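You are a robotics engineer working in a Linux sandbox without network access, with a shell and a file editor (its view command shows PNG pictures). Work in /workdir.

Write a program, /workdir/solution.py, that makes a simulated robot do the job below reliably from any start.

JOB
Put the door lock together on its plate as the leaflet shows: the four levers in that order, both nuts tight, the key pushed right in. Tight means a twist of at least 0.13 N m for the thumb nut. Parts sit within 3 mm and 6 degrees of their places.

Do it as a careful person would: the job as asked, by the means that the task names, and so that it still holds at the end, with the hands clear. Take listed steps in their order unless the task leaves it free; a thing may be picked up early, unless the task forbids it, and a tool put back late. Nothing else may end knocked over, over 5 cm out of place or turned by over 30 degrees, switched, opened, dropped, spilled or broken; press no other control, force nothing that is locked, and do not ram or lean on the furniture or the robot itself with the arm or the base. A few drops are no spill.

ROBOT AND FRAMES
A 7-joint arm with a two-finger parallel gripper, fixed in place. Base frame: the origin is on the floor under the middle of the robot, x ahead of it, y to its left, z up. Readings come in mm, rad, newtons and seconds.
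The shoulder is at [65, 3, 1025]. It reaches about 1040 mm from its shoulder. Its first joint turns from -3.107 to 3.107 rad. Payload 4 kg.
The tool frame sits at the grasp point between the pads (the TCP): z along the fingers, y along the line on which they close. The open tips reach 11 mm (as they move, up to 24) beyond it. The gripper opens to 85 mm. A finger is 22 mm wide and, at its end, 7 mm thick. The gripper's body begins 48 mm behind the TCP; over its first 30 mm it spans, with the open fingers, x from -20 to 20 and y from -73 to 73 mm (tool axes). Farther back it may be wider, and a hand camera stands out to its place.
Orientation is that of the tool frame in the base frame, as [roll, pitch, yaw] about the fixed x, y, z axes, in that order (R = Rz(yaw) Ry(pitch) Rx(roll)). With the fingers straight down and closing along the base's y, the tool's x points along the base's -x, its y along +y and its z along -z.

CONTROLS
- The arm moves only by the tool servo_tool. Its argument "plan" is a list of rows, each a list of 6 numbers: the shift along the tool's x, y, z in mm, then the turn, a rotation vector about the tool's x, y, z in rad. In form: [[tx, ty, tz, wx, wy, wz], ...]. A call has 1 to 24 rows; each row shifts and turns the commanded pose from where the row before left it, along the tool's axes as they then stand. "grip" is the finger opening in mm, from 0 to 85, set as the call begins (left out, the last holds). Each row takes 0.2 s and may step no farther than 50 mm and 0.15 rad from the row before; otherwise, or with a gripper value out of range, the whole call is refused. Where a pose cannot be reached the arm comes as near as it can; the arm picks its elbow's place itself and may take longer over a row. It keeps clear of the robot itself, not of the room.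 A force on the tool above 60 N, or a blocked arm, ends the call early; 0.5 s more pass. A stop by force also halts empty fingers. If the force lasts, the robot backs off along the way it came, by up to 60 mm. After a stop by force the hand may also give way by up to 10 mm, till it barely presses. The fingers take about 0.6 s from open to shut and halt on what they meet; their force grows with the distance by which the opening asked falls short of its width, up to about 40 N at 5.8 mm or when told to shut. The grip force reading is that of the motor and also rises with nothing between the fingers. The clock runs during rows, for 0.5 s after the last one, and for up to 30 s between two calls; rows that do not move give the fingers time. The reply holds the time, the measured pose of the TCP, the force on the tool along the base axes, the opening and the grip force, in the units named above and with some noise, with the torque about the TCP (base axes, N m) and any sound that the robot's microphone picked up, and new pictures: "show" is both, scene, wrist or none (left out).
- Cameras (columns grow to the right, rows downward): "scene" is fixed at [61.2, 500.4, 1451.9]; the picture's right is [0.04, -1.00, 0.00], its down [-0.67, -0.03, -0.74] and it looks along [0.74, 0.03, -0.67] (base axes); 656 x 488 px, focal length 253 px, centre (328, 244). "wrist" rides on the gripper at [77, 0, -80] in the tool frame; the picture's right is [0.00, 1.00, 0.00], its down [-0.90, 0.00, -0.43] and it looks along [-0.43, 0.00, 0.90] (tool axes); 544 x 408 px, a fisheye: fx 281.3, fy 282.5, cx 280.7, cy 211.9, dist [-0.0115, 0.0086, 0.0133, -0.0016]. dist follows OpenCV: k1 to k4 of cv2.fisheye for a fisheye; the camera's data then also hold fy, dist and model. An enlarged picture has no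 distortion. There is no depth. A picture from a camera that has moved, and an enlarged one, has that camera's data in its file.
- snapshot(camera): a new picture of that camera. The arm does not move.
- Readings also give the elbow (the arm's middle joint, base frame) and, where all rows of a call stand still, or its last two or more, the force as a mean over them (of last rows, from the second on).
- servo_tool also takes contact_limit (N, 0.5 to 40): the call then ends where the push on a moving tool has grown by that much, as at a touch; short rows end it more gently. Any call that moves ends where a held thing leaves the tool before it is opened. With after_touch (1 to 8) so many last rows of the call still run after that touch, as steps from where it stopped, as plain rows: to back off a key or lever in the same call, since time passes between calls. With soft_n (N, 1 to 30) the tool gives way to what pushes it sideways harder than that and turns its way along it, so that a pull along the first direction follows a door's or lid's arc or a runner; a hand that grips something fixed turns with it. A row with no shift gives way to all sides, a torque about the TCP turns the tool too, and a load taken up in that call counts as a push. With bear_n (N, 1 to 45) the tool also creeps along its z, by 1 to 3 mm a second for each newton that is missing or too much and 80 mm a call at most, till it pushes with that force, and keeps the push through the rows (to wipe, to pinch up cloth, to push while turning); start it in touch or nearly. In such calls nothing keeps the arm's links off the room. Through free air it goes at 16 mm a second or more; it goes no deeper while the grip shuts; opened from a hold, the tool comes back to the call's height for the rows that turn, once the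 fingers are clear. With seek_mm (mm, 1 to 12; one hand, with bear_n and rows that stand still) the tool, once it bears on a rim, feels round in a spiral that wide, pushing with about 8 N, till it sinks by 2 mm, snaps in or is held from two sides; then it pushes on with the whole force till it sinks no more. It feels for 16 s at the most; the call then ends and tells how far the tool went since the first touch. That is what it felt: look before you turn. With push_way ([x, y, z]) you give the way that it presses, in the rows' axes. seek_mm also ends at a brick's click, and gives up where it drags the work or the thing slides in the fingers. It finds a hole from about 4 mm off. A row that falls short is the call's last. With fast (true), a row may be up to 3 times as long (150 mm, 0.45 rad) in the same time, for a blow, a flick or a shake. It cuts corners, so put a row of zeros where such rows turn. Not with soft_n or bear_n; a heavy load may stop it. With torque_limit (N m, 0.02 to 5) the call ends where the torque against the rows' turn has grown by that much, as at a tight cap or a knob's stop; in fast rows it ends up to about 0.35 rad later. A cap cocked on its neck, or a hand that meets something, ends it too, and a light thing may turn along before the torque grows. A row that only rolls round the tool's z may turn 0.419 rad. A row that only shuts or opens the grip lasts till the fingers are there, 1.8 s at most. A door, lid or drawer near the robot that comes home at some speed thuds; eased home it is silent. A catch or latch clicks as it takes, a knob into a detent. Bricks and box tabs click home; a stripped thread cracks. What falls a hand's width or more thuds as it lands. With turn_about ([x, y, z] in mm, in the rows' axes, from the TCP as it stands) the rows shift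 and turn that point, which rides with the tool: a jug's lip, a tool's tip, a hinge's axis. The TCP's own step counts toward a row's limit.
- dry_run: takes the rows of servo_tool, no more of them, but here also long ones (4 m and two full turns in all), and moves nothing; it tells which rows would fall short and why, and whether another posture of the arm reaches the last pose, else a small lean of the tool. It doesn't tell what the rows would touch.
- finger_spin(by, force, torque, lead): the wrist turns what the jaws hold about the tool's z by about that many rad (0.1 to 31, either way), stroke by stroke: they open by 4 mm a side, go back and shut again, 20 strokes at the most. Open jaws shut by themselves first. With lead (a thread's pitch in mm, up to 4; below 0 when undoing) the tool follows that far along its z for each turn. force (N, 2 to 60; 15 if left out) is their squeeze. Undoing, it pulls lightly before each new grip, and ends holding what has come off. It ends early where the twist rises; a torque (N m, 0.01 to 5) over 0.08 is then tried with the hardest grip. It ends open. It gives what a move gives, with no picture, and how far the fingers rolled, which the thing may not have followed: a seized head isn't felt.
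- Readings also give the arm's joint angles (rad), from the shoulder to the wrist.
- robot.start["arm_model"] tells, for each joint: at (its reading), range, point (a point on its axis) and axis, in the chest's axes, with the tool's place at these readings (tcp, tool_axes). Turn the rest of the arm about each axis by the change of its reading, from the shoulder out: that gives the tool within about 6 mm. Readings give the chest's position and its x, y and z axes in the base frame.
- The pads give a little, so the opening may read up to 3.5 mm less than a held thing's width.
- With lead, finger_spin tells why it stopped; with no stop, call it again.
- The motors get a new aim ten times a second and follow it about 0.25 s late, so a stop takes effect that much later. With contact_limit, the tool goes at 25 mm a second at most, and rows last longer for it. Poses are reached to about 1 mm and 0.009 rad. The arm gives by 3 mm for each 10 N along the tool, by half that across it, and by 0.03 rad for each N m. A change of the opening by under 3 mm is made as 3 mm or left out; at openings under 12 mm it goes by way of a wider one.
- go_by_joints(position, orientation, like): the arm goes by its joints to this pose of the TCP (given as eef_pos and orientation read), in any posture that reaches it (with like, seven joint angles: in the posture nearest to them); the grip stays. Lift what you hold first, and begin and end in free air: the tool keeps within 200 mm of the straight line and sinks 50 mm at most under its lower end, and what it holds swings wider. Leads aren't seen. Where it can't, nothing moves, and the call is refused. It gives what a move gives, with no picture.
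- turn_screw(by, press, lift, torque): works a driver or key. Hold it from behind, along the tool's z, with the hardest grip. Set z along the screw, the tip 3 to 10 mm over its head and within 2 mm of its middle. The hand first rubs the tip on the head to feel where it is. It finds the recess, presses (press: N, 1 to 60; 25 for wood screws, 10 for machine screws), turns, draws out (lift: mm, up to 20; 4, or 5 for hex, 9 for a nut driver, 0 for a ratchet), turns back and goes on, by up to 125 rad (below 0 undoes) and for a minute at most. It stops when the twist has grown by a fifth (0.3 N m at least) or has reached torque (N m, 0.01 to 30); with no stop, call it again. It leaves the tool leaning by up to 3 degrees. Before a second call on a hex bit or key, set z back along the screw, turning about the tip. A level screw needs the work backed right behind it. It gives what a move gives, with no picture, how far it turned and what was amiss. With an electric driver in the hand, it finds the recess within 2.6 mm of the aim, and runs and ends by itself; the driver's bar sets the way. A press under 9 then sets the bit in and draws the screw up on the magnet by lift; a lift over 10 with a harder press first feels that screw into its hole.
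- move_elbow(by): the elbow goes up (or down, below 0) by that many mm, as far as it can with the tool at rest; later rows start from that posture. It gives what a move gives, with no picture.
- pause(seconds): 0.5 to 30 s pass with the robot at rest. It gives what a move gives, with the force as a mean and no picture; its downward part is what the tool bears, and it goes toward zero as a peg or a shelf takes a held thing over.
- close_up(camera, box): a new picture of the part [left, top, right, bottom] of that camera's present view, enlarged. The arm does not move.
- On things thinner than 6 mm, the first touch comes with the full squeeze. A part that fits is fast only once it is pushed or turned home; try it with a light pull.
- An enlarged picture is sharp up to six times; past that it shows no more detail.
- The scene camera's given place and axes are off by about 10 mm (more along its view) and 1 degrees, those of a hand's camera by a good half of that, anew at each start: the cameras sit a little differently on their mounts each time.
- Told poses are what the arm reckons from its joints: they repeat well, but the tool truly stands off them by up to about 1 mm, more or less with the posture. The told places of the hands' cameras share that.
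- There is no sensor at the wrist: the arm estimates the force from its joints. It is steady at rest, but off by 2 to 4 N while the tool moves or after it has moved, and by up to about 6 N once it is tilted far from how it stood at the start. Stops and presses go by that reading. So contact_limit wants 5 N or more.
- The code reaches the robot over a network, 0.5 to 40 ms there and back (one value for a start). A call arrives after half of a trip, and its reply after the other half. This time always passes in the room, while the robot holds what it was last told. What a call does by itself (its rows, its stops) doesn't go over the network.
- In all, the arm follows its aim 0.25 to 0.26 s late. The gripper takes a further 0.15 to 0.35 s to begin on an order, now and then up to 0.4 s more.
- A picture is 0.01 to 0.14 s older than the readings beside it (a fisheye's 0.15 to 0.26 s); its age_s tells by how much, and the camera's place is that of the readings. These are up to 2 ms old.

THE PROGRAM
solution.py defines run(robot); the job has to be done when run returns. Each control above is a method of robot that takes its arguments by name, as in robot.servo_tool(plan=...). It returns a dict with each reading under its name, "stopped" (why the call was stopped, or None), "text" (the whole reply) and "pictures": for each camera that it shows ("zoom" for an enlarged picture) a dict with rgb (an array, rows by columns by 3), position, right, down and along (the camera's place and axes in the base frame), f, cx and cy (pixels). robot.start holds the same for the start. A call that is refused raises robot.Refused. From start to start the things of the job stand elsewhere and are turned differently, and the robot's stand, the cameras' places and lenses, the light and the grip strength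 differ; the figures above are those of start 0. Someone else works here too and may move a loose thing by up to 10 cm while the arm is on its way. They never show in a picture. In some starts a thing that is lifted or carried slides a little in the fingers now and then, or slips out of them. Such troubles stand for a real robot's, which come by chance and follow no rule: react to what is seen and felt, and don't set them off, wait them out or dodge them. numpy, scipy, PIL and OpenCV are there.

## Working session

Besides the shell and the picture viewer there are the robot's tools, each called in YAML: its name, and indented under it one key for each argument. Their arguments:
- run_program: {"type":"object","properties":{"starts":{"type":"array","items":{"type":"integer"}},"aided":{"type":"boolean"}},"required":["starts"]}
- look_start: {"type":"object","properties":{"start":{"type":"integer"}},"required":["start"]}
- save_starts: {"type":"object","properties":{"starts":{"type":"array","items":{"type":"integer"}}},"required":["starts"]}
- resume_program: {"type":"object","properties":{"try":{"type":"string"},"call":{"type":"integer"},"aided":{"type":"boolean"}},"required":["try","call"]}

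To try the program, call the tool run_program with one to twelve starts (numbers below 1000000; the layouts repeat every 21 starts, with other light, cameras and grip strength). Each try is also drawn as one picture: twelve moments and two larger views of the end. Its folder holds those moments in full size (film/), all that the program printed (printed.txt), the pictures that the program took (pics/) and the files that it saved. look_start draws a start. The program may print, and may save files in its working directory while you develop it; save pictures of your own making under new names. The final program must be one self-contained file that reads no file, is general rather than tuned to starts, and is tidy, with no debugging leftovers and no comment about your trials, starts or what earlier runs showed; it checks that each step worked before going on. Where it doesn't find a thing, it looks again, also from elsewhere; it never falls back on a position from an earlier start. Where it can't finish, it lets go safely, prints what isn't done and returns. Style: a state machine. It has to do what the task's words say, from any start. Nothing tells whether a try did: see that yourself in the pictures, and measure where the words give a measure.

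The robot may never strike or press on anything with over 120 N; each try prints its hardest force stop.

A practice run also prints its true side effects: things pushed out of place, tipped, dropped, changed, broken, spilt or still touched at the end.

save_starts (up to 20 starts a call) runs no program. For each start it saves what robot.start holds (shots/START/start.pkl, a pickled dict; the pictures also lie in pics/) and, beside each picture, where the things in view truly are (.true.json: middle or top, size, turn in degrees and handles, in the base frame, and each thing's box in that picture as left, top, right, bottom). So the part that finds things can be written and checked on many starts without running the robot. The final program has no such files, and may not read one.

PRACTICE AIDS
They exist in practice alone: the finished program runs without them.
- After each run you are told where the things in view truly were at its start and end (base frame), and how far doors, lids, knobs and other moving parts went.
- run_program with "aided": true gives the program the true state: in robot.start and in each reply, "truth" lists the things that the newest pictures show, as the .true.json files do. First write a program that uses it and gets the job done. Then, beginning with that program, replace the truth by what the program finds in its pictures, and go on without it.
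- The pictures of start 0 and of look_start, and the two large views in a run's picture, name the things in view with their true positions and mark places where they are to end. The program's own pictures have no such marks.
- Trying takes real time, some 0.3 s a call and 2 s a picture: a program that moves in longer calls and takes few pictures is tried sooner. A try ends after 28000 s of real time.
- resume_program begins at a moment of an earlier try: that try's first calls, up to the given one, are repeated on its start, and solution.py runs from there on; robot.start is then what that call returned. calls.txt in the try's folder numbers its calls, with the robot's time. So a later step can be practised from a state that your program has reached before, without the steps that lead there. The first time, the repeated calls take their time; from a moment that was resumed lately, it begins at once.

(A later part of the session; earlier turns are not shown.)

View /workdir/dev/m0.png

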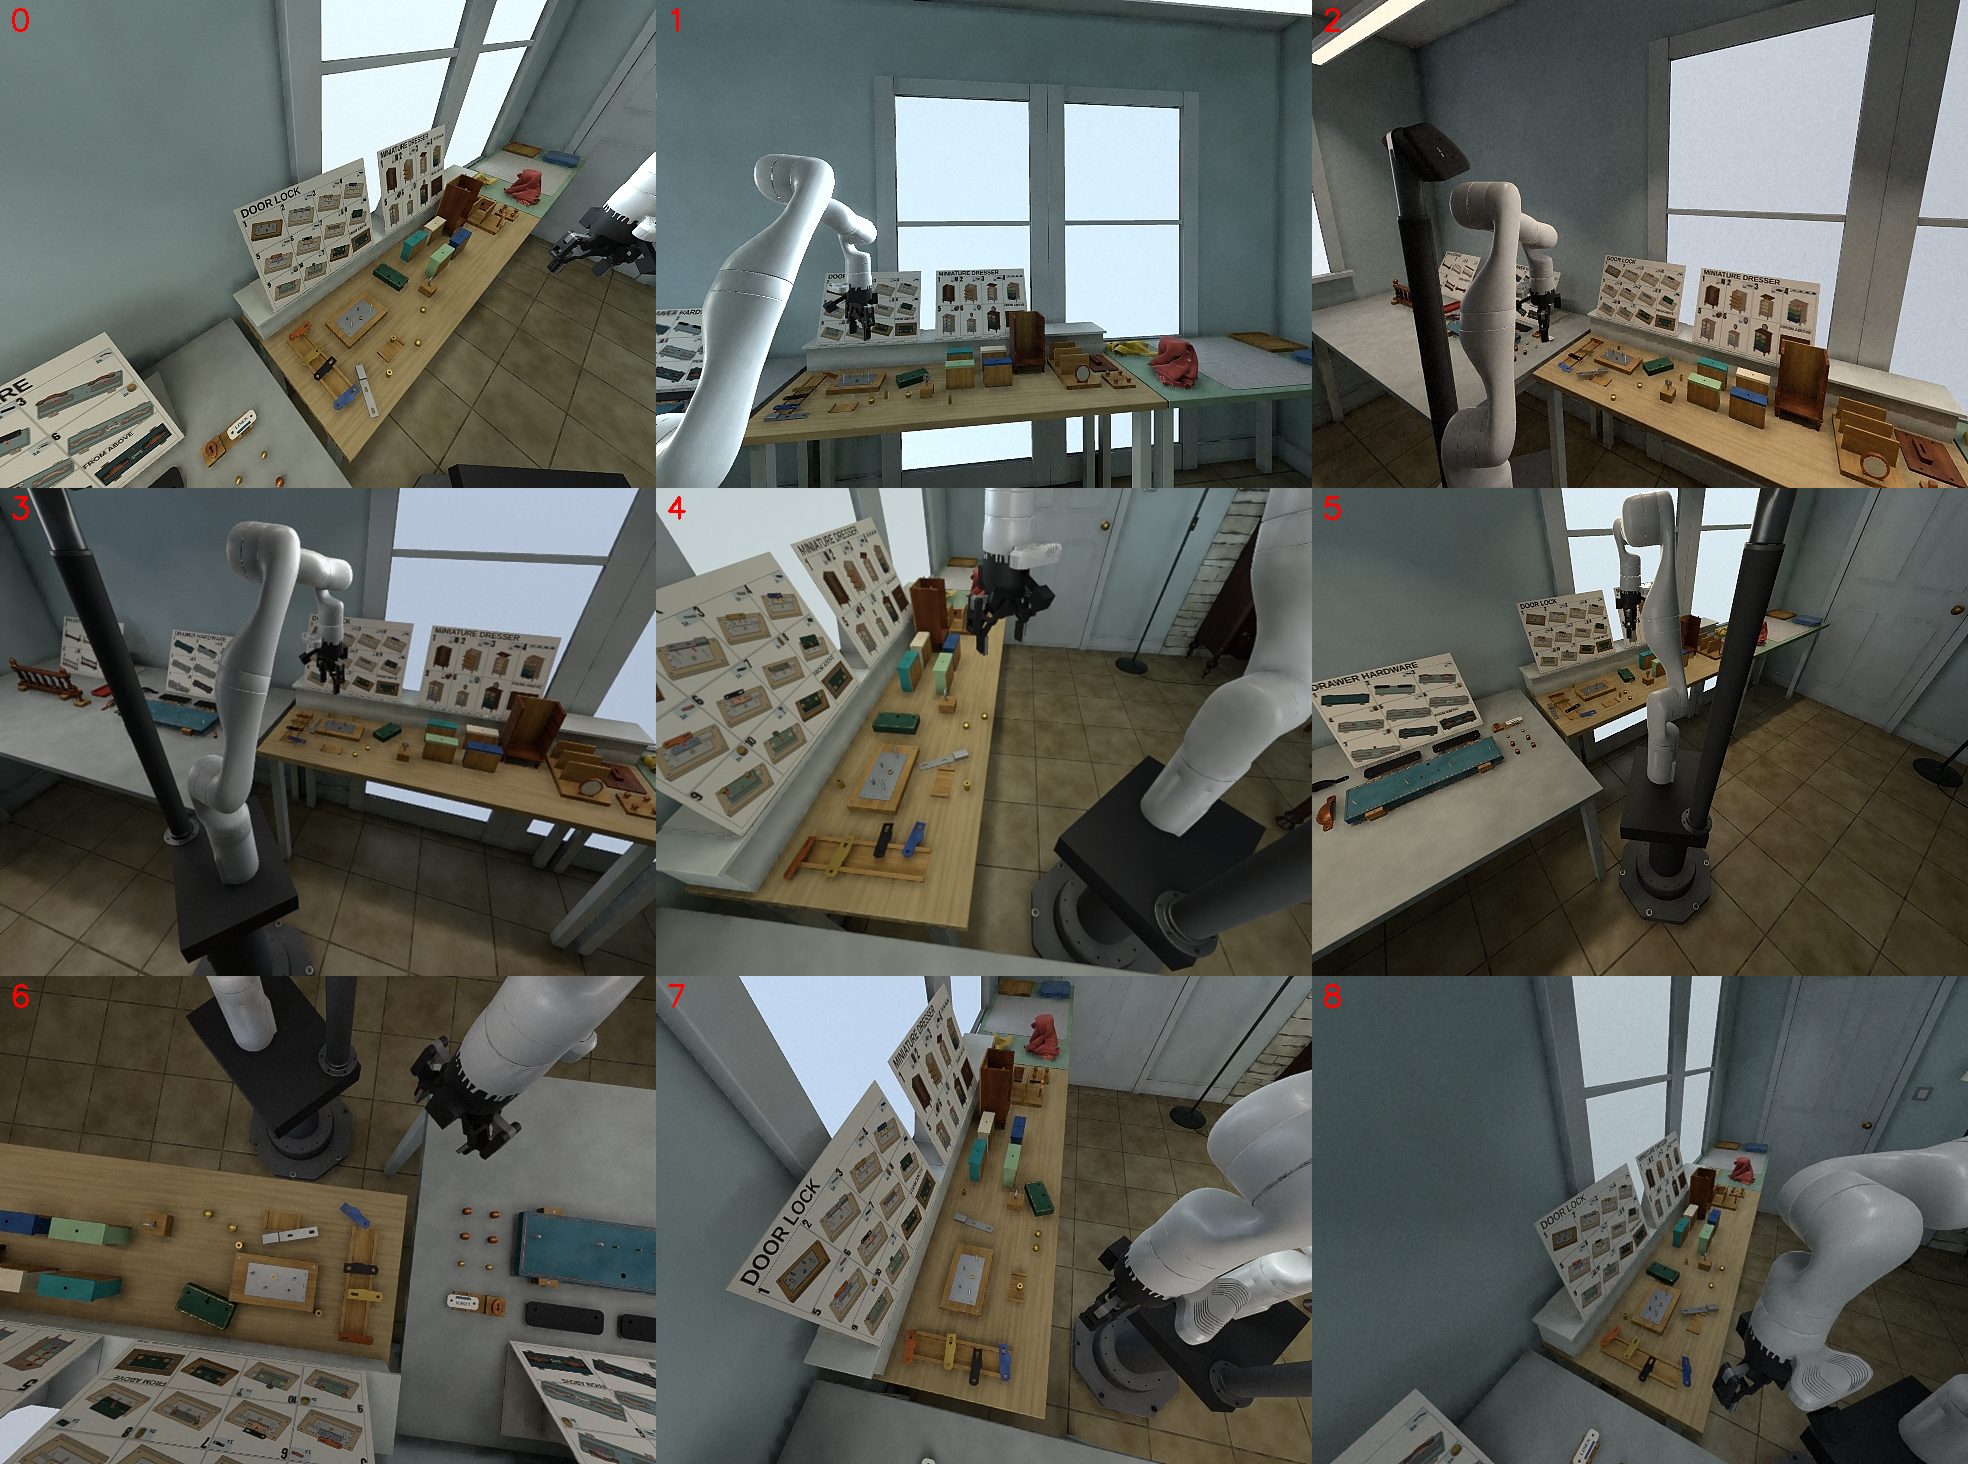

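View /workdir/dev/m1.png

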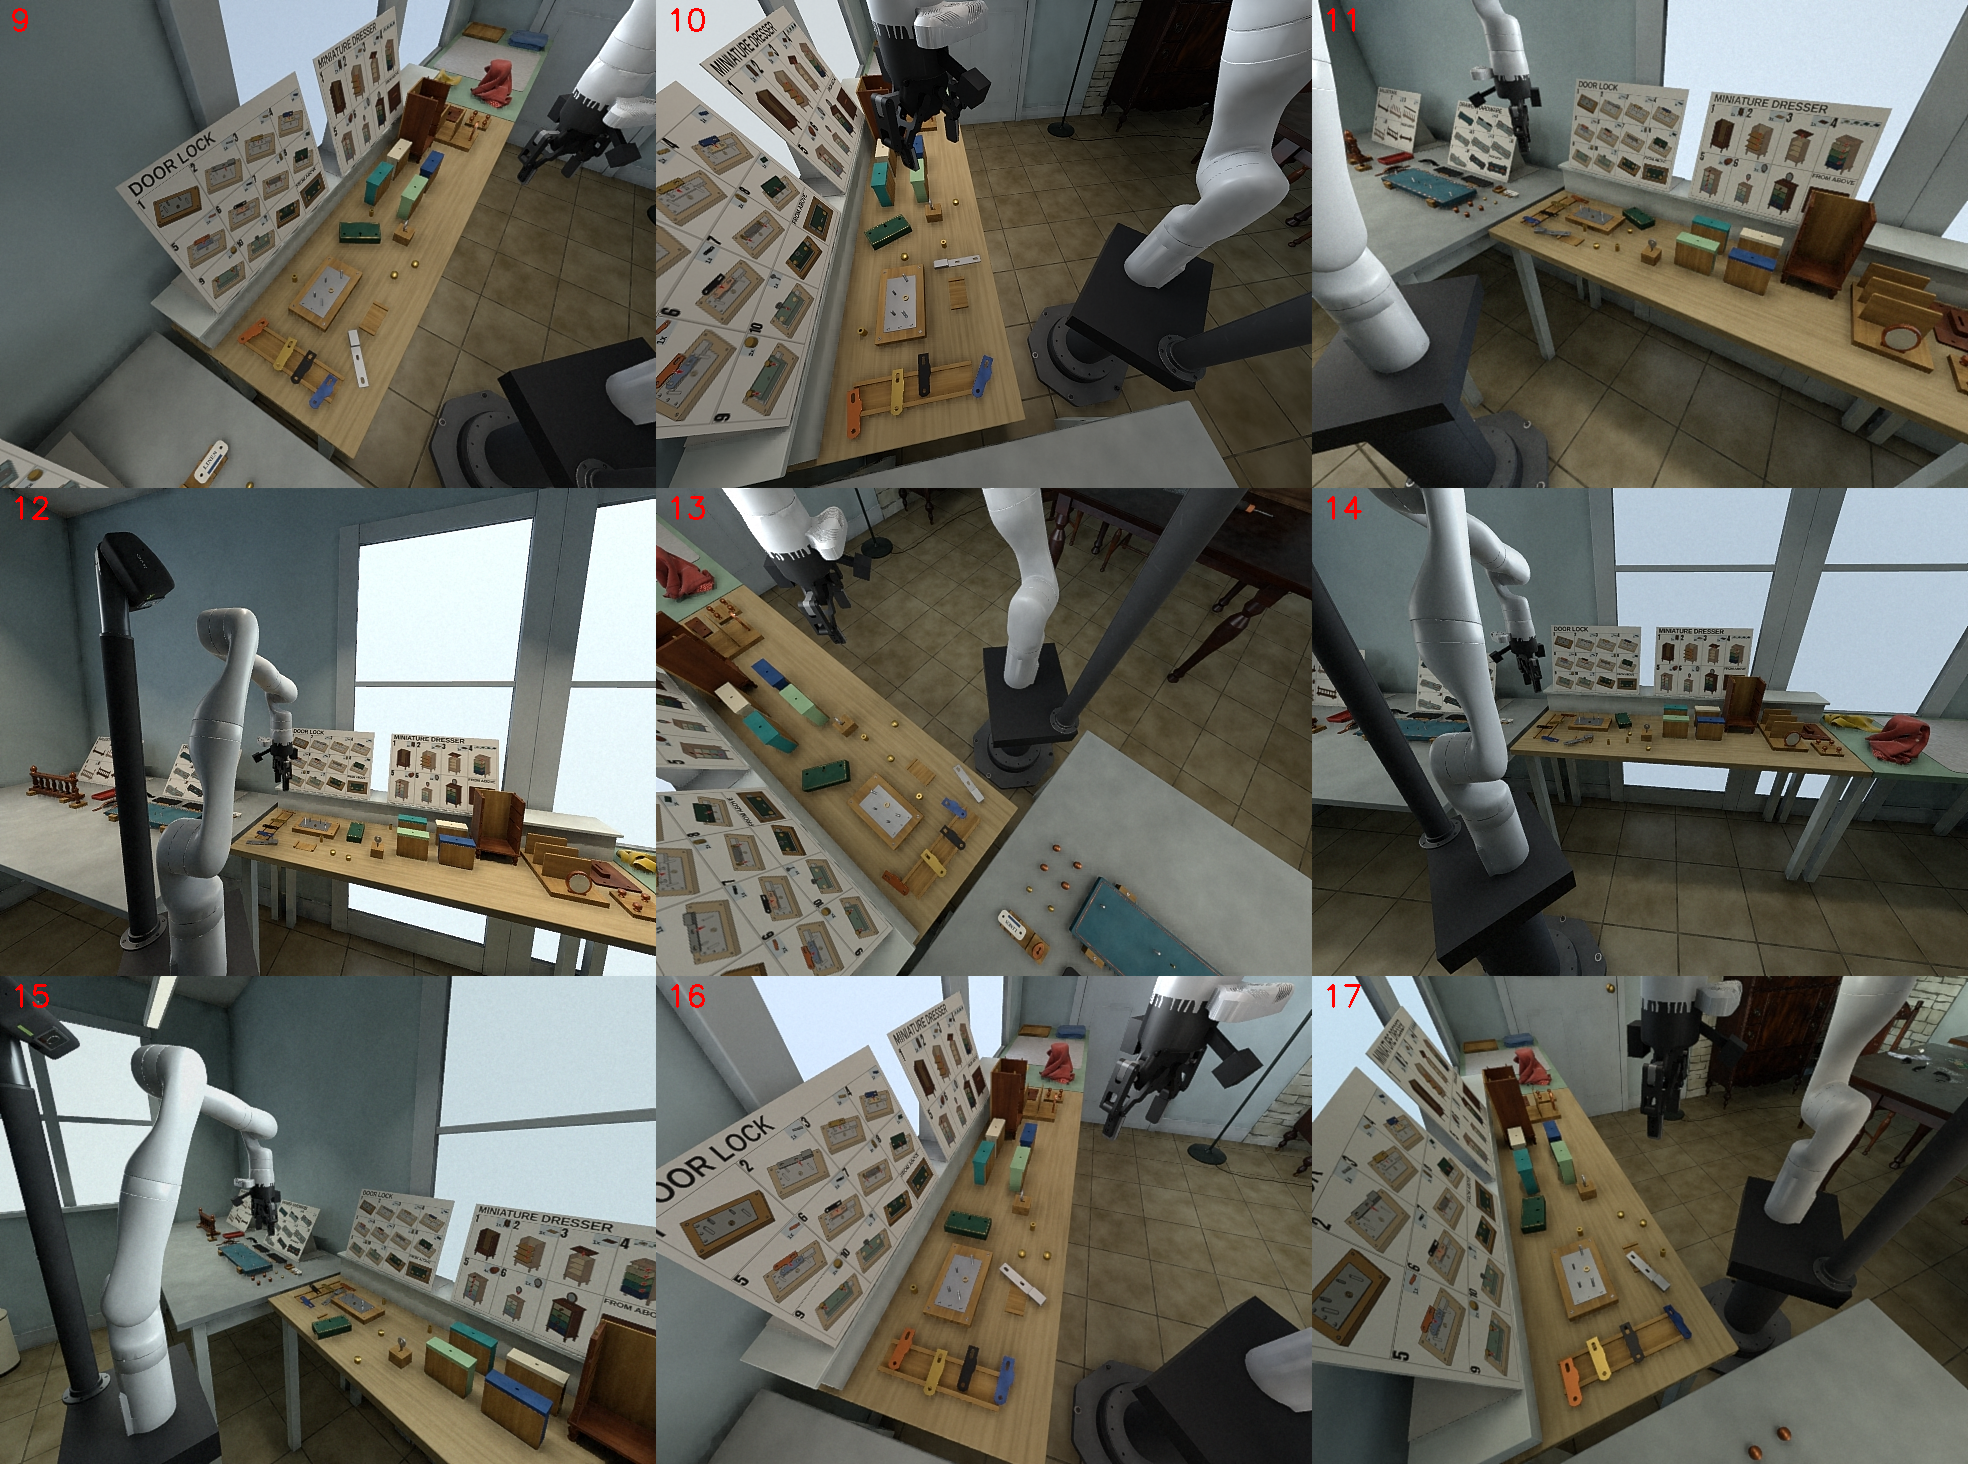

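```bash
cd /workdir; python3 - <<'E'
import json, numpy as np
for s in range(20):
    seen={}
    for c in ('scene','wrist'):
        for t in json.load(open(f'/workdir/shots/{s}/pics/000_{c}.true.json'))['things']:
            k=(t['name'],tuple(t.get('centre',t.get('top',[]))))
            seen[k]=t
    out=[]
    for (n,c),t in sorted(seen.items()):
        if 'drawer' in n or 'knurled' in n: continue
        u=(c[0]-c[1])/2**.5; v=(c[0]+c[1])/2**.5
        out.append(f"{n.replace(' lever','L').replace('lock ','').replace('spacer ','').replace('thumb ','').replace('door ','')}({u:.0f},{v:.0f},{c[2]:.0f} y{(t['yaw']+45+180)%360-180:.0f} t{t['tilt']})")
    print(s,' '.join(out))
E
cat > solution.py <<'E'
import numpy as np, pickle
from scipy.spatial.transform import Rotation as Rot
import cv2

def run(robot):
    st = robot.start
    for t in st.get('truth', []): print(t)
    def save(name, p):
        cv2.imwrite(name + '.png', p['rgb'][:, :, ::-1])
        pickle.dump(p, open(name + '.pkl', 'wb'))
    # leaflet view
    v = np.array([1, 1, 0]) / 2 ** .5
    u = np.array([1, -1, 0]) / 2 ** .5
    z = np.array([0, 0, 1.])
    def look(cam, target, right):
        a = np.array(target, float) - cam; a /= np.linalg.norm(a)
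        r = right - a * (right @ a); r /= np.linalg.norm(r)
        d = np.cross(a, r)
        Rc = np.c_[r, d, a]
        Rtc = np.array([[0, 1, 0], [-0.9018, 0, -0.432], [-0.432, 0, 0.9018]]).T
        R = Rc @ Rtc.T
        p = cam - R @ np.array([77, 0, -80.])
        return p, Rot.from_matrix(R).as_euler('xyz')
    leaf = np.array([638., 553., 995.])
    n = -v * 0.9 + z * 0.42
    p, o = look(leaf + 330 * n, leaf, -u)
    print(p, o)
    try:
        r = robot.go_by_joints(position=list(p), orientation=list(o))
        print(r['text'])
        r = robot.snapshot(camera='wrist'); save('leaf', r['pictures']['wrist'])
        for i in range(3):
            for j in range(2):
                r = robot.close_up(camera='wrist', box=[80 + 130 * i, 70 + 130 * j, 80 + 130 * i + 160, 70 + 130 * j + 150])
                print(r['text'])
                save(f'leaf{i}{j}', r['pictures']['zoom'])
    except robot.Refused as e:
        print(e)
E
```

```text
0 blackL(-118,603,749 y4 t0) bluedL(-125,515,749 y-5 t0) brassL(-121,654,749 y0 t0) copperL(-101,735,749 y-4 t9) key(325,563,775 y0 t0) bolt(-74,496,746 y61 t0) cover(274,684,752 y-86 t0) sleeve(-2,480,751 y113 t0) sleeve(83,530,753 y44 t0) nut(133,477,748 y-168 t0) nut(243,527,748 y78 t0)
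1 blackL(-172,636,749 y8 t0) bluedL(-170,582,749 y0 t0) brassL(-173,686,749 y6 t0) copperL(-124,776,747 y-25 t8) key(275,613,775 y0 t0) leaflet(11,892,995 y0 t0) bolt(-141,542,746 y-178 t0) cover(209,708,752 y26 t0) sleeve(138,606,751 y-89 t0) sleeve(357,552,751 y-3 t0) nut(95,587,748 y27 t0) nut(212,605,748 y-52 t0)
2 blackL(-267,629,749 y-4 t0) bluedL(-258,555,747 y-8 t24) brassL(-251,684,749 y1 t9) copperL(-264,778,749 y-6 t0) key(175,612,775 y0 t0) bolt(-132,577,757 y49 t12) cover(76,742,752 y53 t0) sleeve(184,720,751 y-147 t0) nut(11,513,748 y-87 t0) nut(62,611,748 y41 t0)
3 blackL(-71,643,749 y0 t0) bluedL(-34,577,748 y3 t10) brassL(-72,696,749 y-3 t0) copperL(-69,745,749 y0 t0) key(375,612,775 y0 t0) leaflet(110,892,995 y0 t0) bolt(7,701,746 y-92 t0) cover(295,740,752 y59 t0) sleeve(32,793,751 y-125 t0) nut(206,564,748 y104 t0) nut(242,618,748 y-48 t0)
4 blackL(-85,601,748 y7 t10) bluedL(-76,544,747 y-6 t9) brassL(-123,669,749 y-4 t0) copperL(-133,740,750 y-8 t28) key(325,563,775 y0 t0) leaflet(60,842,995 y0 t0) bolt(126,532,746 y-63 t0) cover(233,684,752 y91 t0) sleeve(53,463,751 y75 t0) sleeve(25,742,751 y-63 t0) nut(298,450,748 y-63 t0) nut(252,496,748 y-174 t0)
5 blackL(576,103,749 y-87 t8) bluedL(500,67,746 y-94 t16) brassL(654,121,749 y-90 t0) copperL(721,116,749 y-96 t0) key(563,-325,775 y-90 t0) leaflet(842,-60,995 y-90 t0) bolt(614,180,746 y-9 t0) cover(682,-271,752 y165 t0) sleeve(537,-130,751 y10 t0) sleeve(753,8,751 y-113 t0) nut(493,-158,748 y98 t0) nut(550,-170,748 y-124 t0)
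6 blackL(-270,549,749 y3 t0) bluedL(-246,434,743 y-31 t2) brass cap(-485,511,746 y-180 t0) brassL(-286,602,749 y1 t0) copperL(-278,695,747 y0 t27) key(175,513,775 y0 t0) bolt(-109,498,753 y16 t6) cover(45,670,752 y-16 t0) sleeve(-193,651,751 y111 t0) sleeve(-5,534,751 y-179 t0) nut(19,497,748 y54 t0) nut(77,474,748 y91 t0)
7 blackL(-238,636,749 y4 t9) bluedL(-216,573,749 y14 t0) brass cap(-435,610,746 y-180 t0) brassL(-219,700,749 y8 t0) copperL(-227,793,747 y13 t9) key(225,612,775 y0 t0) bolt(130,723,746 y80 t0) cover(256,543,752 y24 t0) sleeve(-40,565,753 y-93 t0) sleeve(233,776,751 y-49 t0) nut(84,534,748 y-157 t0) nut(132,532,748 y10 t0)
8 blackL(-88,643,749 y-1 t8) bluedL(-45,549,746 y22 t20) brass cap(-345,610,746 y-180 t0) brass cap(-285,610,746 y-180 t0) brassL(-54,708,749 y-2 t0) copperL(-49,781,749 y-14 t0) key(375,612,775 y0 t0) bolt(158,572,754 y-54 t10) cover(257,742,752 y82 t0) sleeve(28,776,751 y-99 t0) sleeve(359,683,751 y67 t0) nut(281,564,748 y19 t0)
9 blackL(-270,643,749 y0 t0) bluedL(-289,582,749 y-4 t9) brassL(-268,694,749 y6 t0) copperL(-266,785,749 y-14 t0) key(175,612,775 y0 t0) bolt(-190,558,746 y41 t0) cover(117,721,752 y-58 t0) sleeve(-103,787,751 y-75 t0) sleeve(205,728,751 y-89 t0) nut(45,580,748 y18 t0) nut(106,547,748 y-50 t0)
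10 blackL(-101,603,749 y-1 t9) bluedL(-124,489,746 y-30 t10) brassL(-121,654,749 y0 t0) copperL(-140,730,749 y9 t0) key(325,563,775 y0 t0) leaflet(60,842,995 y0 t0) bolt(150,512,746 y92 t0) cover(278,692,752 y118 t0) sleeve(4,732,751 y-86 t0) sleeve(208,542,751 y168 t0) nut(187,648,748 y-86 t0) nut(368,493,748 y-175 t0)
11 blackL(-103,595,749 y5 t0) bluedL(-121,532,749 y0 t0) brassL(-119,668,749 y0 t0) copperL(-83,740,748 y4 t10) key(325,563,775 y0 t0) leaflet(60,842,995 y0 t0) bolt(-5,514,752 y-163 t5) cover(185,730,752 y157 t0) sleeve(68,585,751 y-179 t0) sleeve(218,550,751 y91 t0) nut(158,528,748 y86 t0) nut(200,653,748 y-110 t0)
12 blackL(-125,590,749 y-2 t0) bluedL(-119,535,749 y-3 t0) brass cap(-335,560,746 y-180 t0) brassL(-120,651,749 y4 t0) copperL(-120,745,748 y-6 t22) key(325,563,775 y0 t0) leaflet(52,843,995 y0 t0) bolt(-100,488,746 y14 t0) cover(227,664,752 y93 t0) sleeve(110,572,751 y-7 t0) sleeve(359,758,751 y-127 t0) nut(174,511,748 y-135 t0) nut(234,500,748 y-81 t0)
13 blackL(-122,537,749 y0 t0) bluedL(-76,482,747 y5 t9) brassL(-124,611,749 y-3 t0) copperL(-83,698,747 y7 t26) key(325,513,775 y0 t0) bolt(-59,410,746 y167 t0) cover(250,641,752 y55 t0) sleeve(14,520,751 y134 t0) sleeve(255,501,751 y-1 t0) nut(224,415,748 y-142 t0) nut(153,497,748 y54 t0)
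14 blackL(-137,646,749 y-5 t0) bluedL(-72,553,747 y-7 t8) brass cap(-335,610,746 y-180 t0) brassL(-100,694,749 y0 t9) copperL(-73,777,747 y10 t8) key(325,612,775 y0 t0) bolt(51,553,754 y32 t0) cover(203,745,752 y-69 t0) sleeve(176,551,751 y72 t0) sleeve(249,574,751 y132 t0) nut(250,634,748 y-123 t0)
15 blackL(293,631,749 y-48 t9) bluedL(278,532,748 y-43 t9) brass cap(124,739,746 y135 t0) brassL(342,654,749 y-45 t0) copperL(422,671,747 y-33 t9) key(593,274,775 y-45 t0) bolt(371,585,746 y62 t0) cover(392,383,753 y-149 t2) sleeve(698,414,751 y119 t0) sleeve(565,568,751 y148 t0) nut(479,254,748 y142 t0) nut(547,380,748 y-113 t0)
16 blackL(-100,578,749 y-1 t9) bluedL(-100,509,749 y-1 t9) brassL(-122,633,749 y2 t0) copperL(-103,710,749 y-1 t0) key(325,563,775 y0 t0) bolt(91,517,754 y-119 t11) cover(220,685,752 y90 t0) sleeve(13,742,751 y-57 t0) sleeve(260,520,751 y-132 t0) nut(183,472,748 y-23 t0) nut(172,531,748 y-128 t0)
17 blackL(-116,553,749 y1 t0) bluedL(-115,455,747 y8 t24) brassL(-119,619,749 y3 t0) copperL(-135,672,749 y0 t0) key(325,513,775 y0 t0) leaflet(60,791,995 y0 t0) bolt(13,464,753 y-160 t7) cover(294,668,752 y-10 t0) sleeve(42,409,751 y-101 t0) sleeve(184,571,751 y-92 t0) nut(151,412,748 y-47 t0) nut(204,454,748 y-3 t0)
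18 blackL(-118,540,749 y-6 t0) bluedL(-120,482,749 y0 t0) brassL(-120,604,749 y0 t0) copperL(-117,689,748 y-5 t35) key(325,513,775 y0 t0) bolt(-115,419,746 y159 t0) cover(334,639,752 y97 t0) sleeve(175,527,751 y-54 t0) sleeve(228,479,751 y141 t0) nut(163,455,748 y68 t0) nut(280,433,748 y169 t0)
19 blackL(-220,651,749 y-2 t0) bluedL(-218,595,749 y-3 t0) brassL(-204,712,749 y1 t0) copperL(-171,792,747 y-6 t28) key(225,612,775 y0 t0) leaflet(-40,892,995 y0 t0) bolt(-180,511,746 y-21 t0) cover(166,694,752 y-153 t0) sleeve(-39,579,753 y-38 t0) sleeve(76,694,751 y37 t0) nut(-51,505,748 y-74 t0) nut(39,619,748 y-146 t0)
```

run_program:
  starts: [0]
  aided: true

```text
start 0: the program ran to its end; ended at 3 s after 8 calls; force stops 0; side effects: none; picture: runs/003_start0/film.png
truly, at the start (base frame, mm): lock bolt middle [299.0, 403.0, 746.0], turned 16.0 degrees; brass lever middle [377.0, 548.0, 749.0], turned -45.0 degrees; blued lever middle [276.0, 453.0, 749.0], turned -50.0 degrees; copper lever middle [448.0, 591.0, 749.0], turned -49.0 degrees; black lever middle [343.0, 510.0, 749.0], turned -41.0 degrees; spacer sleeve middle [338.0, 341.0, 751.0], turned 68.0 degrees; spacer sleeve middle [434.0, 316.0, 753.0], turned -1.0 degrees; lock cover middle [678.0, 290.0, 752.0], turned -131.0 degrees; door key middle [628.0, 168.0, 775.0], turned -45.0 degrees; thumb nut middle [431.0, 243.0, 748.0], turned 147.0 degrees; thumb nut middle [544.0, 201.0, 748.0], turned 33.0 degrees; green drawer middle [733.0, 108.0, 784.0], turned -45.0 degrees
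truly, at the end (base frame, mm): lock bolt middle [299.0, 403.0, 746.0], turned 16.0 degrees; brass lever middle [377.0, 548.0, 749.0], turned -45.0 degrees; blued lever middle [276.0, 453.0, 749.0], turned -50.0 degrees; copper lever middle [448.0, 591.0, 749.0], turned -49.0 degrees; black lever middle [343.0, 510.0, 749.0], turned -41.0 degrees; spacer sleeve middle [338.0, 341.0, 751.0], turned 68.0 degrees; spacer sleeve middle [434.0, 316.0, 753.0], turned -1.0 degrees; lock cover middle [678.0, 290.0, 752.0], turned -131.0 degrees; door key middle [628.0, 168.0, 775.0], turned -45.0 degrees; thumb nut middle [431.0, 243.0, 748.0], turned 147.0 degrees; thumb nut middle [544.0, 201.0, 748.0], turned 33.0 degrees; leaflet middle [638.0, 553.0, 995.0], turned -45.0 degrees
{'name': 'lock bolt', 'centre': [299.0, 403.0, 746.0], 'size': [121.0, 21.0, 13.0], 'yaw': 16.0, 'tilt': 0, 'foot_top_z': [740.0, 753.0]}
{'name': 'brass lever', 'centre': [377.0, 548.0, 749.0], 'size': [75.0, 23.0, 3.0], 'yaw': -45.0, 'tilt': 0, 'foot_top_z': [748.0, 751.0]}
{'name': 'blued lever', 'centre': [276.0, 453.0, 749.0], 'size': [75.0, 26.0, 3.0], 'yaw': -50.0, 'tilt': 0, 'foot_top_z': [748.0, 751.0]}
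{'name': 'copper lever', 'centre': [448.0, 591.0, 749.0], 'size': [75.0, 25.0, 3.0], 'yaw': -49.0, 'tilt': 9, 'foot_top_z': [742.0, 757.0]}
{'name': 'black lever', 'centre': [343.0, 510.0, 749.0], 'size': [75.0, 24.0, 3.0], 'yaw': -41.0, 'tilt': 0, 'foot_top_z': [748.0, 751.0]}
{'name': 'spacer sleeve', 'centre': [338.0, 341.0, 751.0], 'size': [14.0, 14.0, 22.0], 'yaw': 68.0, 'tilt': 0, 'foot_top_z': [740.0, 762.0]}
{'name': 'spacer sleeve', 'centre': [434.0, 316.0, 753.0], 'size': [14.0, 14.0, 22.0], 'yaw': -1.0, 'tilt': 0, 'foot_top_z': [742.0, 764.0]}
{'name': 'lock cover', 'centre': [678.0, 290.0, 752.0], 'size': [114.0, 58.0, 25.0], 'yaw': -131.0, 'tilt': 0, 'foot_top_z': [740.0, 765.0]}
{'name': 'door key', 'centre': [628.0, 168.0, 775.0], 'size': [26.0, 15.0, 67.0], 'yaw': -45.0, 'tilt': 0, 'foot_top_z': [742.0, 809.0]}
{'name': 'thumb nut', 'centre': [431.0, 243.0, 748.0], 'size': [19.0, 19.0, 16.0], 'yaw': 147.0, 'tilt': 0, 'foot_top_z': [740.0, 756.0]}
{'name': 'thumb nut', 'centre': [544.0, 201.0, 748.0], 'size': [19.0, 19.0, 16.0], 'yaw': 33.0, 'tilt': 0, 'foot_top_z': [740.0, 756.0]}
{'name': 'green drawer', 'centre': [733.0, 108.0, 784.0], 'size': [106.0, 40.0, 89.0], 'yaw': -45.0, 'tilt': 0, 'foot_top_z': [740.0, 829.0]}
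[ 505.96096463  420.96096463 1120.63088814] [-3.14159265  0.68742816 -2.35619449]
time: 2.9
eef_pos: [506.4, 421.1, 1120.6]
orientation: [3.138, 0.686, -2.356]
contact_force: [0.1, -2.3, 2.1]
torque: [-0.01, 0.22, 0.18]
grip_width: 85.2
grip_force: 0.1
joint angles: [2.988, -0.623, 1.665, 1.557, 1.033, 0.958, 2.454]
elbow: [300.1, -25.0, 1370.0]
chest position: [0.1, 0.0, 1024.6]
chest axes: [[1.0, 0.0001, 0.0], [-0.0001, 1.0, 0.0], [0.0, 0.0, 1.0]]
2.34 times; it has an f, cx and cy of its own
2.36 times; it has an f, cx and cy of its own
3.00 times; it has an f, cx and cy of its own
3.02 times; it has an f, cx and cy of its own
2.15 times; it has an f, cx and cy of its own
2.17 times; it has an f, cx and cy of its own
```

```bash
cd /workdir; ls runs/003_start0 runs/003_start0/*/; cat runs/003_start0/calls.txt
```

```text
runs/003_start0:
calls.txt
film
film.png
leaf.pkl
leaf.png
leaf00.pkl
leaf00.png
leaf01.pkl
leaf01.png
leaf10.pkl
leaf10.png
leaf11.pkl
leaf11.png
leaf20.pkl
leaf20.png
leaf21.pkl
leaf21.png
pics
printed.txt
solution.py

runs/003_start0/film/:
00_0s.png
01_0s.png
02_0s.png
03_0s.png
04_0s.png
05_0s.png
06_3s.png
07_3s.png
08_3s.png
09_3s.png
10_3s.png
11_3s.png

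runs/003_start0/pics/:
000_scene.json
000_scene.png
000_wrist.json
000_wrist.png
002_wrist.json
002_wrist.png
003_zoom.json
003_zoom.png
004_zoom.json
004_zoom.png
005_zoom.json
005_zoom.png
006_zoom.json
006_zoom.png
007_zoom.json
007_zoom.png
008_zoom.json
008_zoom.png
1 2.9 s go_by_joints
2 2.9 s snapshot
3 2.9 s close_up
4 3.0 s close_up
5 3.0 s close_up
6 3.1 s close_up
7 3.1 s close_up
8 3.2 s close_up
```

View /workdir/runs/003_start0/leaf.png

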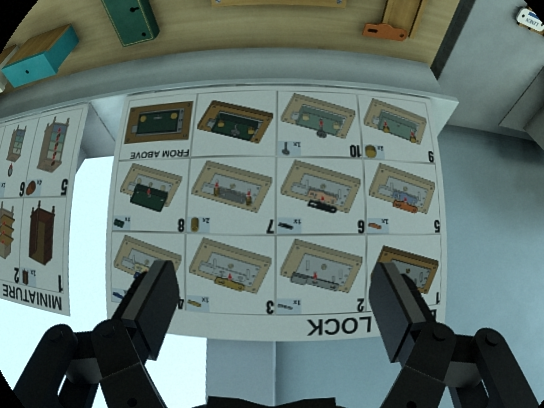

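```bash
cd /workdir; cat > solution.py <<'E'
import numpy as np, pickle
from scipy.spatial.transform import Rotation as Rot
import cv2

def run(robot):
    st = robot.start
    def save(name, p):
        cv2.imwrite(name + '.png', p['rgb'][:, :, ::-1])
        pickle.dump(p, open(name + '.pkl', 'wb'))
    v = np.array([1, 1, 0]) / 2 ** .5
    u = np.array([1, -1, 0]) / 2 ** .5
    z = np.array([0, 0, 1.])
    def look(cam, target, right):
        a = np.array(target, float) - cam; a /= np.linalg.norm(a)
        r = right - a * (right @ a); r /= np.linalg.norm(r)
        d = np.cross(a, r)
        Rc = np.c_[r, d, a]
        Rtc = np.array([[0, 1, 0], [-0.9018, 0, -0.432], [-0.432, 0, 0.9018]]).T
        R = Rc @ Rtc.T
        p = cam - R @ np.array([77, 0, -80.])
        return p, Rot.from_matrix(R).as_euler('xyz')
    leaf = np.array([638., 553., 995.])
    n = -v * 0.906 + z * 0.423
    up = v * 0.423 + z * 0.906
    for j in range(3):
        for i in range(4):
            tgt = leaf + u * (i - 1.5) * 102 + up * ((1 - j) * 92 - 17)
            p, o = look(tgt + 215 * n, tgt, -u)
            r = robot.go_by_joints(position=list(p), orientation=list(o))
            r = robot.close_up(camera='wrist', box=[280 - 80, 212 - 66, 280 + 80, 212 + 66])
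            save(f'leaf{j}{i}', r['pictures']['zoom'])
E
```

```text
(no output)
```

run_program:
  starts: [0]

```text
start 0: the program ran to its end; ended at 27 s after 24 calls; force stops 0; side effects: none; picture: runs/004_start0/film.png
truly, at the start (base frame, mm): lock bolt middle [299.0, 403.0, 746.0], turned 16.0 degrees; brass lever middle [377.0, 548.0, 749.0], turned -45.0 degrees; blued lever middle [276.0, 453.0, 749.0], turned -50.0 degrees; copper lever middle [448.0, 591.0, 749.0], turned -49.0 degrees; black lever middle [343.0, 510.0, 749.0], turned -41.0 degrees; spacer sleeve middle [338.0, 341.0, 751.0], turned 68.0 degrees; spacer sleeve middle [434.0, 316.0, 753.0], turned -1.0 degrees; lock cover middle [678.0, 290.0, 752.0], turned -131.0 degrees; door key middle [628.0, 168.0, 775.0], turned -45.0 degrees; thumb nut middle [431.0, 243.0, 748.0], turned 147.0 degrees; thumb nut middle [544.0, 201.0, 748.0], turned 33.0 degrees; green drawer middle [733.0, 108.0, 784.0], turned -45.0 degrees
truly, at the end (base frame, mm): lock bolt middle [299.0, 403.0, 746.0], turned 16.0 degrees; brass lever middle [377.0, 548.0, 749.0], turned -45.0 degrees; blued lever middle [276.0, 453.0, 749.0], turned -50.0 degrees; copper lever middle [448.0, 591.0, 749.0], turned -49.0 degrees; black lever middle [343.0, 510.0, 749.0], turned -41.0 degrees; spacer sleeve middle [338.0, 341.0, 751.0], turned 68.0 degrees; spacer sleeve middle [434.0, 316.0, 753.0], turned -1.0 degrees; lock cover middle [678.0, 290.0, 752.0], turned -131.0 degrees; thumb nut middle [431.0, 243.0, 748.0], turned 147.0 degrees; thumb nut middle [544.0, 201.0, 748.0], turned 33.0 degrees; leaflet middle [638.0, 553.0, 995.0], turned -45.0 degrees; teal drawer middle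 [811.0, 186.0, 784.0], turned -45.0 degrees; green drawer middle [733.0, 108.0, 784.0], turned -45.0 degrees; leaflet middle [982.0, 208.0, 995.0], turned -45.0 degrees; cream drawer middle [910.0, 87.0, 784.0], turned -45.0 degrees; blue drawer middle [832.0, 9.0, 784.0], turned -45.0 degrees
```

```bash
cd /workdir; python3 - <<'E'
import cv2, numpy as np
rows=[]
for j in range(3):
    r=[]
    for i in range(4):
        im=cv2.imread(f'runs/004_start0/leaf{j}{i}.png')[::-1,::-1]
        r.append(cv2.resize(im,(500,412),interpolation=cv2.INTER_CUBIC))
    rows.append(np.hstack(r))
print(im.shape)
cv2.imwrite('dev/leaflet.png',np.vstack(rows))
E
```

```text
(544, 544, 3)
```

View /workdir/dev/leaflet.png

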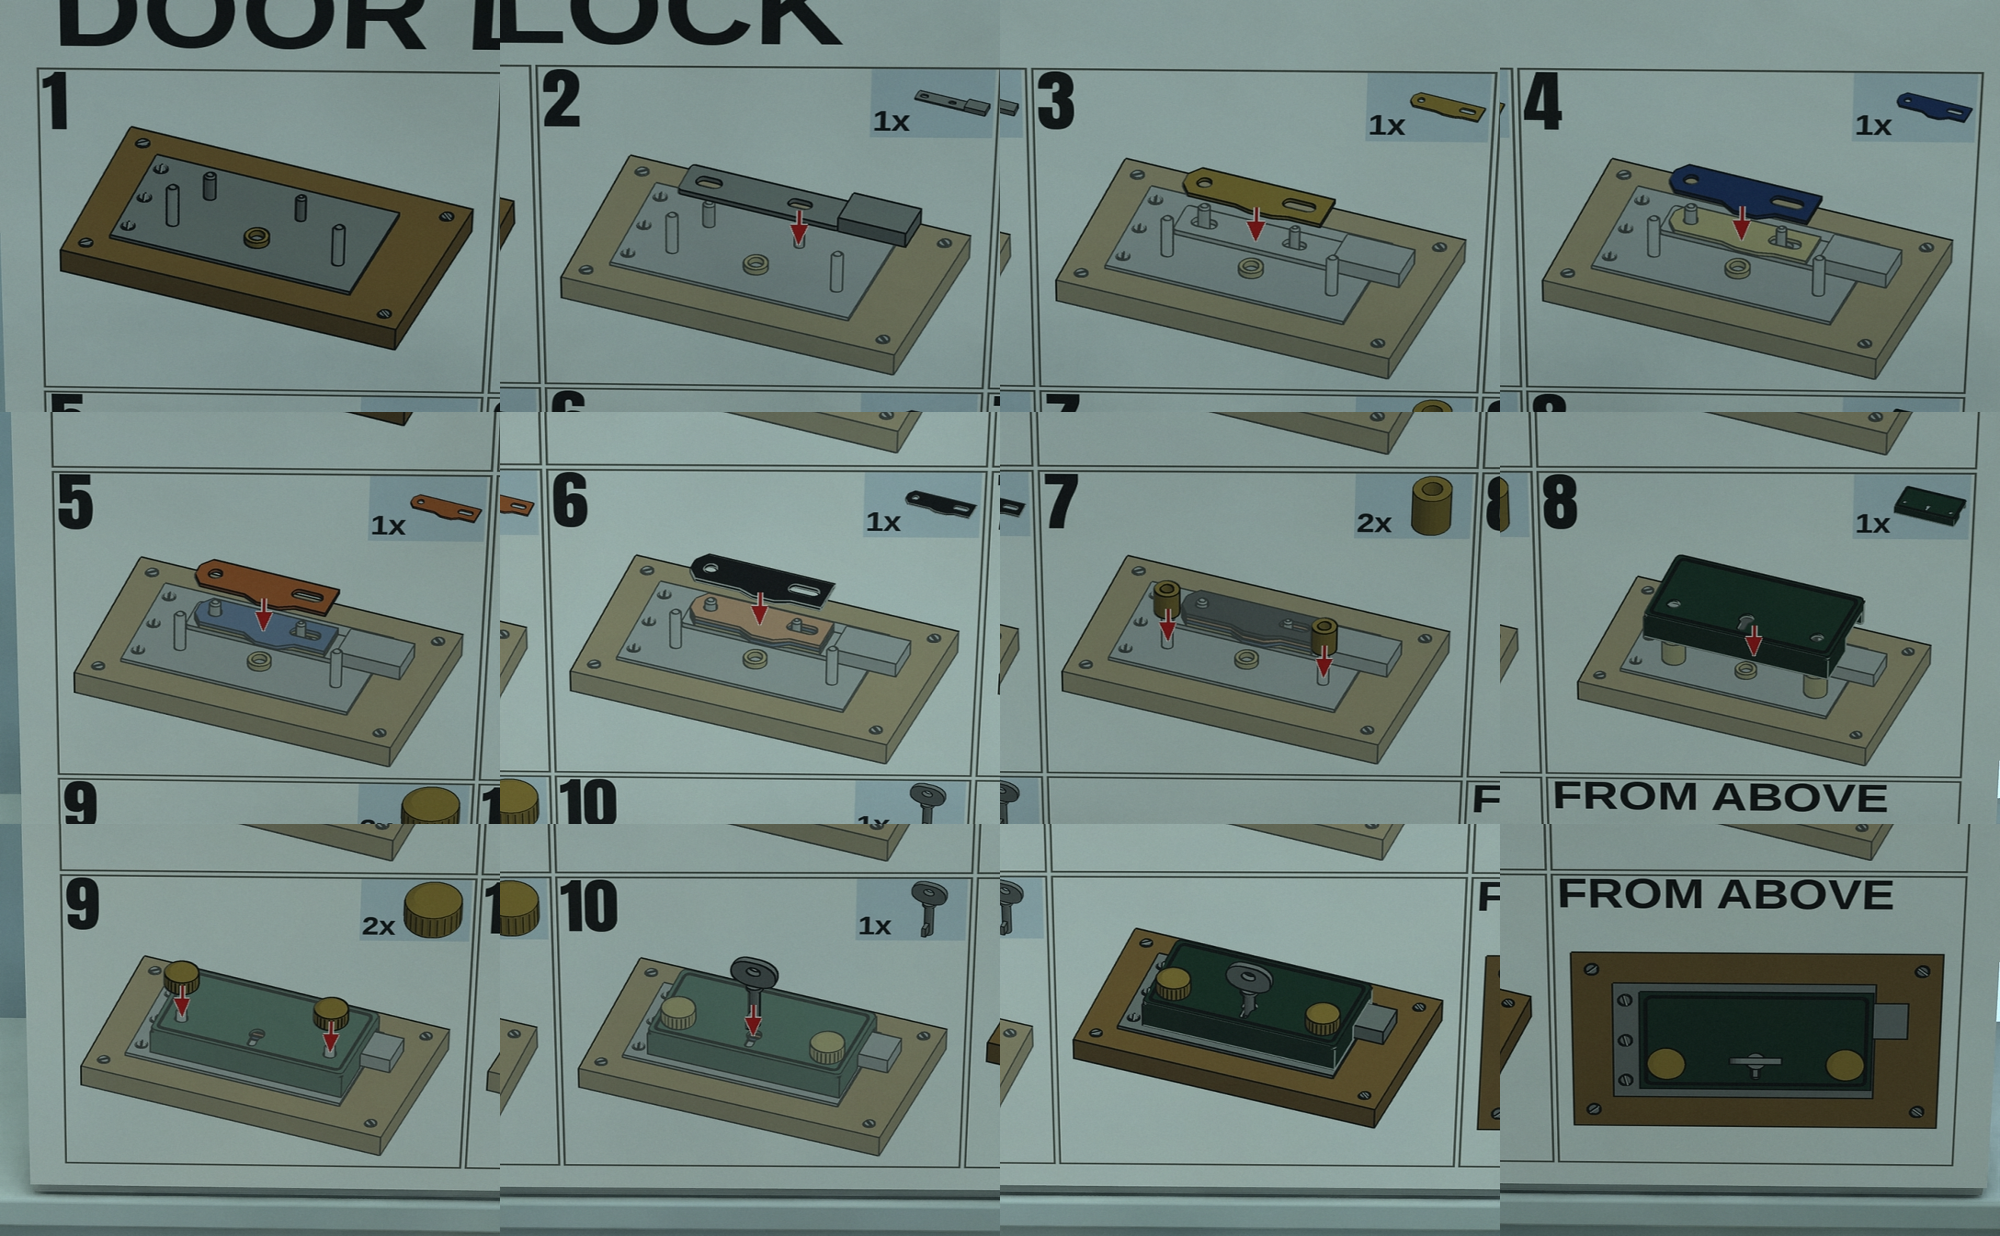

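```bash
cd /workdir; cat > solution.py <<'E'
import numpy as np, pickle
from scipy.spatial.transform import Rotation as Rot
import cv2

def run(robot):
    st = robot.start
    def save(name, p, r=None):
        cv2.imwrite(name + '.png', p['rgb'][:, :, ::-1])
        pickle.dump((p, {k: v for k, v in r.items() if k != 'pictures'}), open(name + '.pkl', 'wb'))
    v = np.array([1, 1, 0]) / 2 ** .5
    u = np.array([1, -1, 0]) / 2 ** .5
    z = np.array([0, 0, 1.])
    def look(cam, target, right):
        a = np.array(target, float) - cam; a /= np.linalg.norm(a)
        r = right - a * (right @ a); r /= np.linalg.norm(r)
        d = np.cross(a, r)
        Rc = np.c_[r, d, a]
        Rtc = np.array([[0, 1, 0], [-0.9018, 0, -0.432], [-0.432, 0, 0.9018]]).T
        R = Rc @ Rtc.T
        p = cam - R @ np.array([77, 0, -80.])
        return p, Rot.from_matrix(R).as_euler('xyz')
    T = dict(plate=(520, 415, 760), bolt=(299, 403, 746), brass=(377, 548, 749), blued=(276, 453, 749), copper=(448, 591, 749), black=(343, 510, 749),
             sleeve=(434, 316, 753), cover=(678, 290, 765), key=(628, 168, 775), nut=(431, 243, 748))
    for name, t in T.items():
        t = np.array(t, float)
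        for k, d in enumerate([z, z * 0.8 - v * 0.6]):
            dist = 190
            p, o = look(t + dist * d, t, -u)
            r = robot.go_by_joints(position=list(p), orientation=list(o))
            if k == 0:
                r = robot.snapshot(camera='wrist'); save(f'{name}_w', r['pictures']['wrist'], r)
            h = dict(plate=130, bolt=100, cover=100, sleeve=45, nut=45).get(name, 65)
            r2 = robot.close_up(camera='wrist', box=[280 - h, 212 - h, 280 + h, 212 + h])
            print(name, r2['text'], {a: b for a, b in r2['pictures']['zoom'].items() if a != 'rgb'}, list(r2))
            save(f'{name}{k}', r2['pictures']['zoom'], r)
E
```

```text
(no output)
```

run_program:
  starts: [0]
  aided: true

```text
start 0: the program crashed; ended at 0 s after 1 calls; force stops 0; side effects: none; picture: runs/005_start0/film.png
truly, at the start (base frame, mm): lock bolt middle [299.0, 403.0, 746.0], turned 16.0 degrees; brass lever middle [377.0, 548.0, 749.0], turned -45.0 degrees; blued lever middle [276.0, 453.0, 749.0], turned -50.0 degrees; copper lever middle [448.0, 591.0, 749.0], turned -49.0 degrees; black lever middle [343.0, 510.0, 749.0], turned -41.0 degrees; spacer sleeve middle [338.0, 341.0, 751.0], turned 68.0 degrees; spacer sleeve middle [434.0, 316.0, 753.0], turned -1.0 degrees; lock cover middle [678.0, 290.0, 752.0], turned -131.0 degrees; door key middle [628.0, 168.0, 775.0], turned -45.0 degrees; thumb nut middle [431.0, 243.0, 748.0], turned 147.0 degrees; thumb nut middle [544.0, 201.0, 748.0], turned 33.0 degrees; green drawer middle [733.0, 108.0, 784.0], turned -45.0 degrees
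truly, at the end (base frame, mm): lock bolt middle [299.0, 403.0, 746.0], turned 16.0 degrees; brass lever middle [377.0, 548.0, 749.0], turned -45.0 degrees; blued lever middle [276.0, 453.0, 749.0], turned -50.0 degrees; copper lever middle [448.0, 591.0, 749.0], turned -49.0 degrees; black lever middle [343.0, 510.0, 749.0], turned -41.0 degrees; spacer sleeve middle [338.0, 341.0, 751.0], turned 68.0 degrees; spacer sleeve middle [434.0, 316.0, 753.0], turned -1.0 degrees; lock cover middle [678.0, 290.0, 752.0], turned -131.0 degrees; door key middle [628.0, 168.0, 775.0], turned -45.0 degrees; thumb nut middle [431.0, 243.0, 748.0], turned 147.0 degrees; thumb nut middle [544.0, 201.0, 748.0], turned 33.0 degrees; green drawer middle [733.0, 108.0, 784.0], turned -45.0 degrees
Traceback (most recent call last):
  File "solution.py", line 29, in run
    r = robot.go_by_joints(position=list(p), orientation=list(o))
Refused: it found no way there; nothing moved
```

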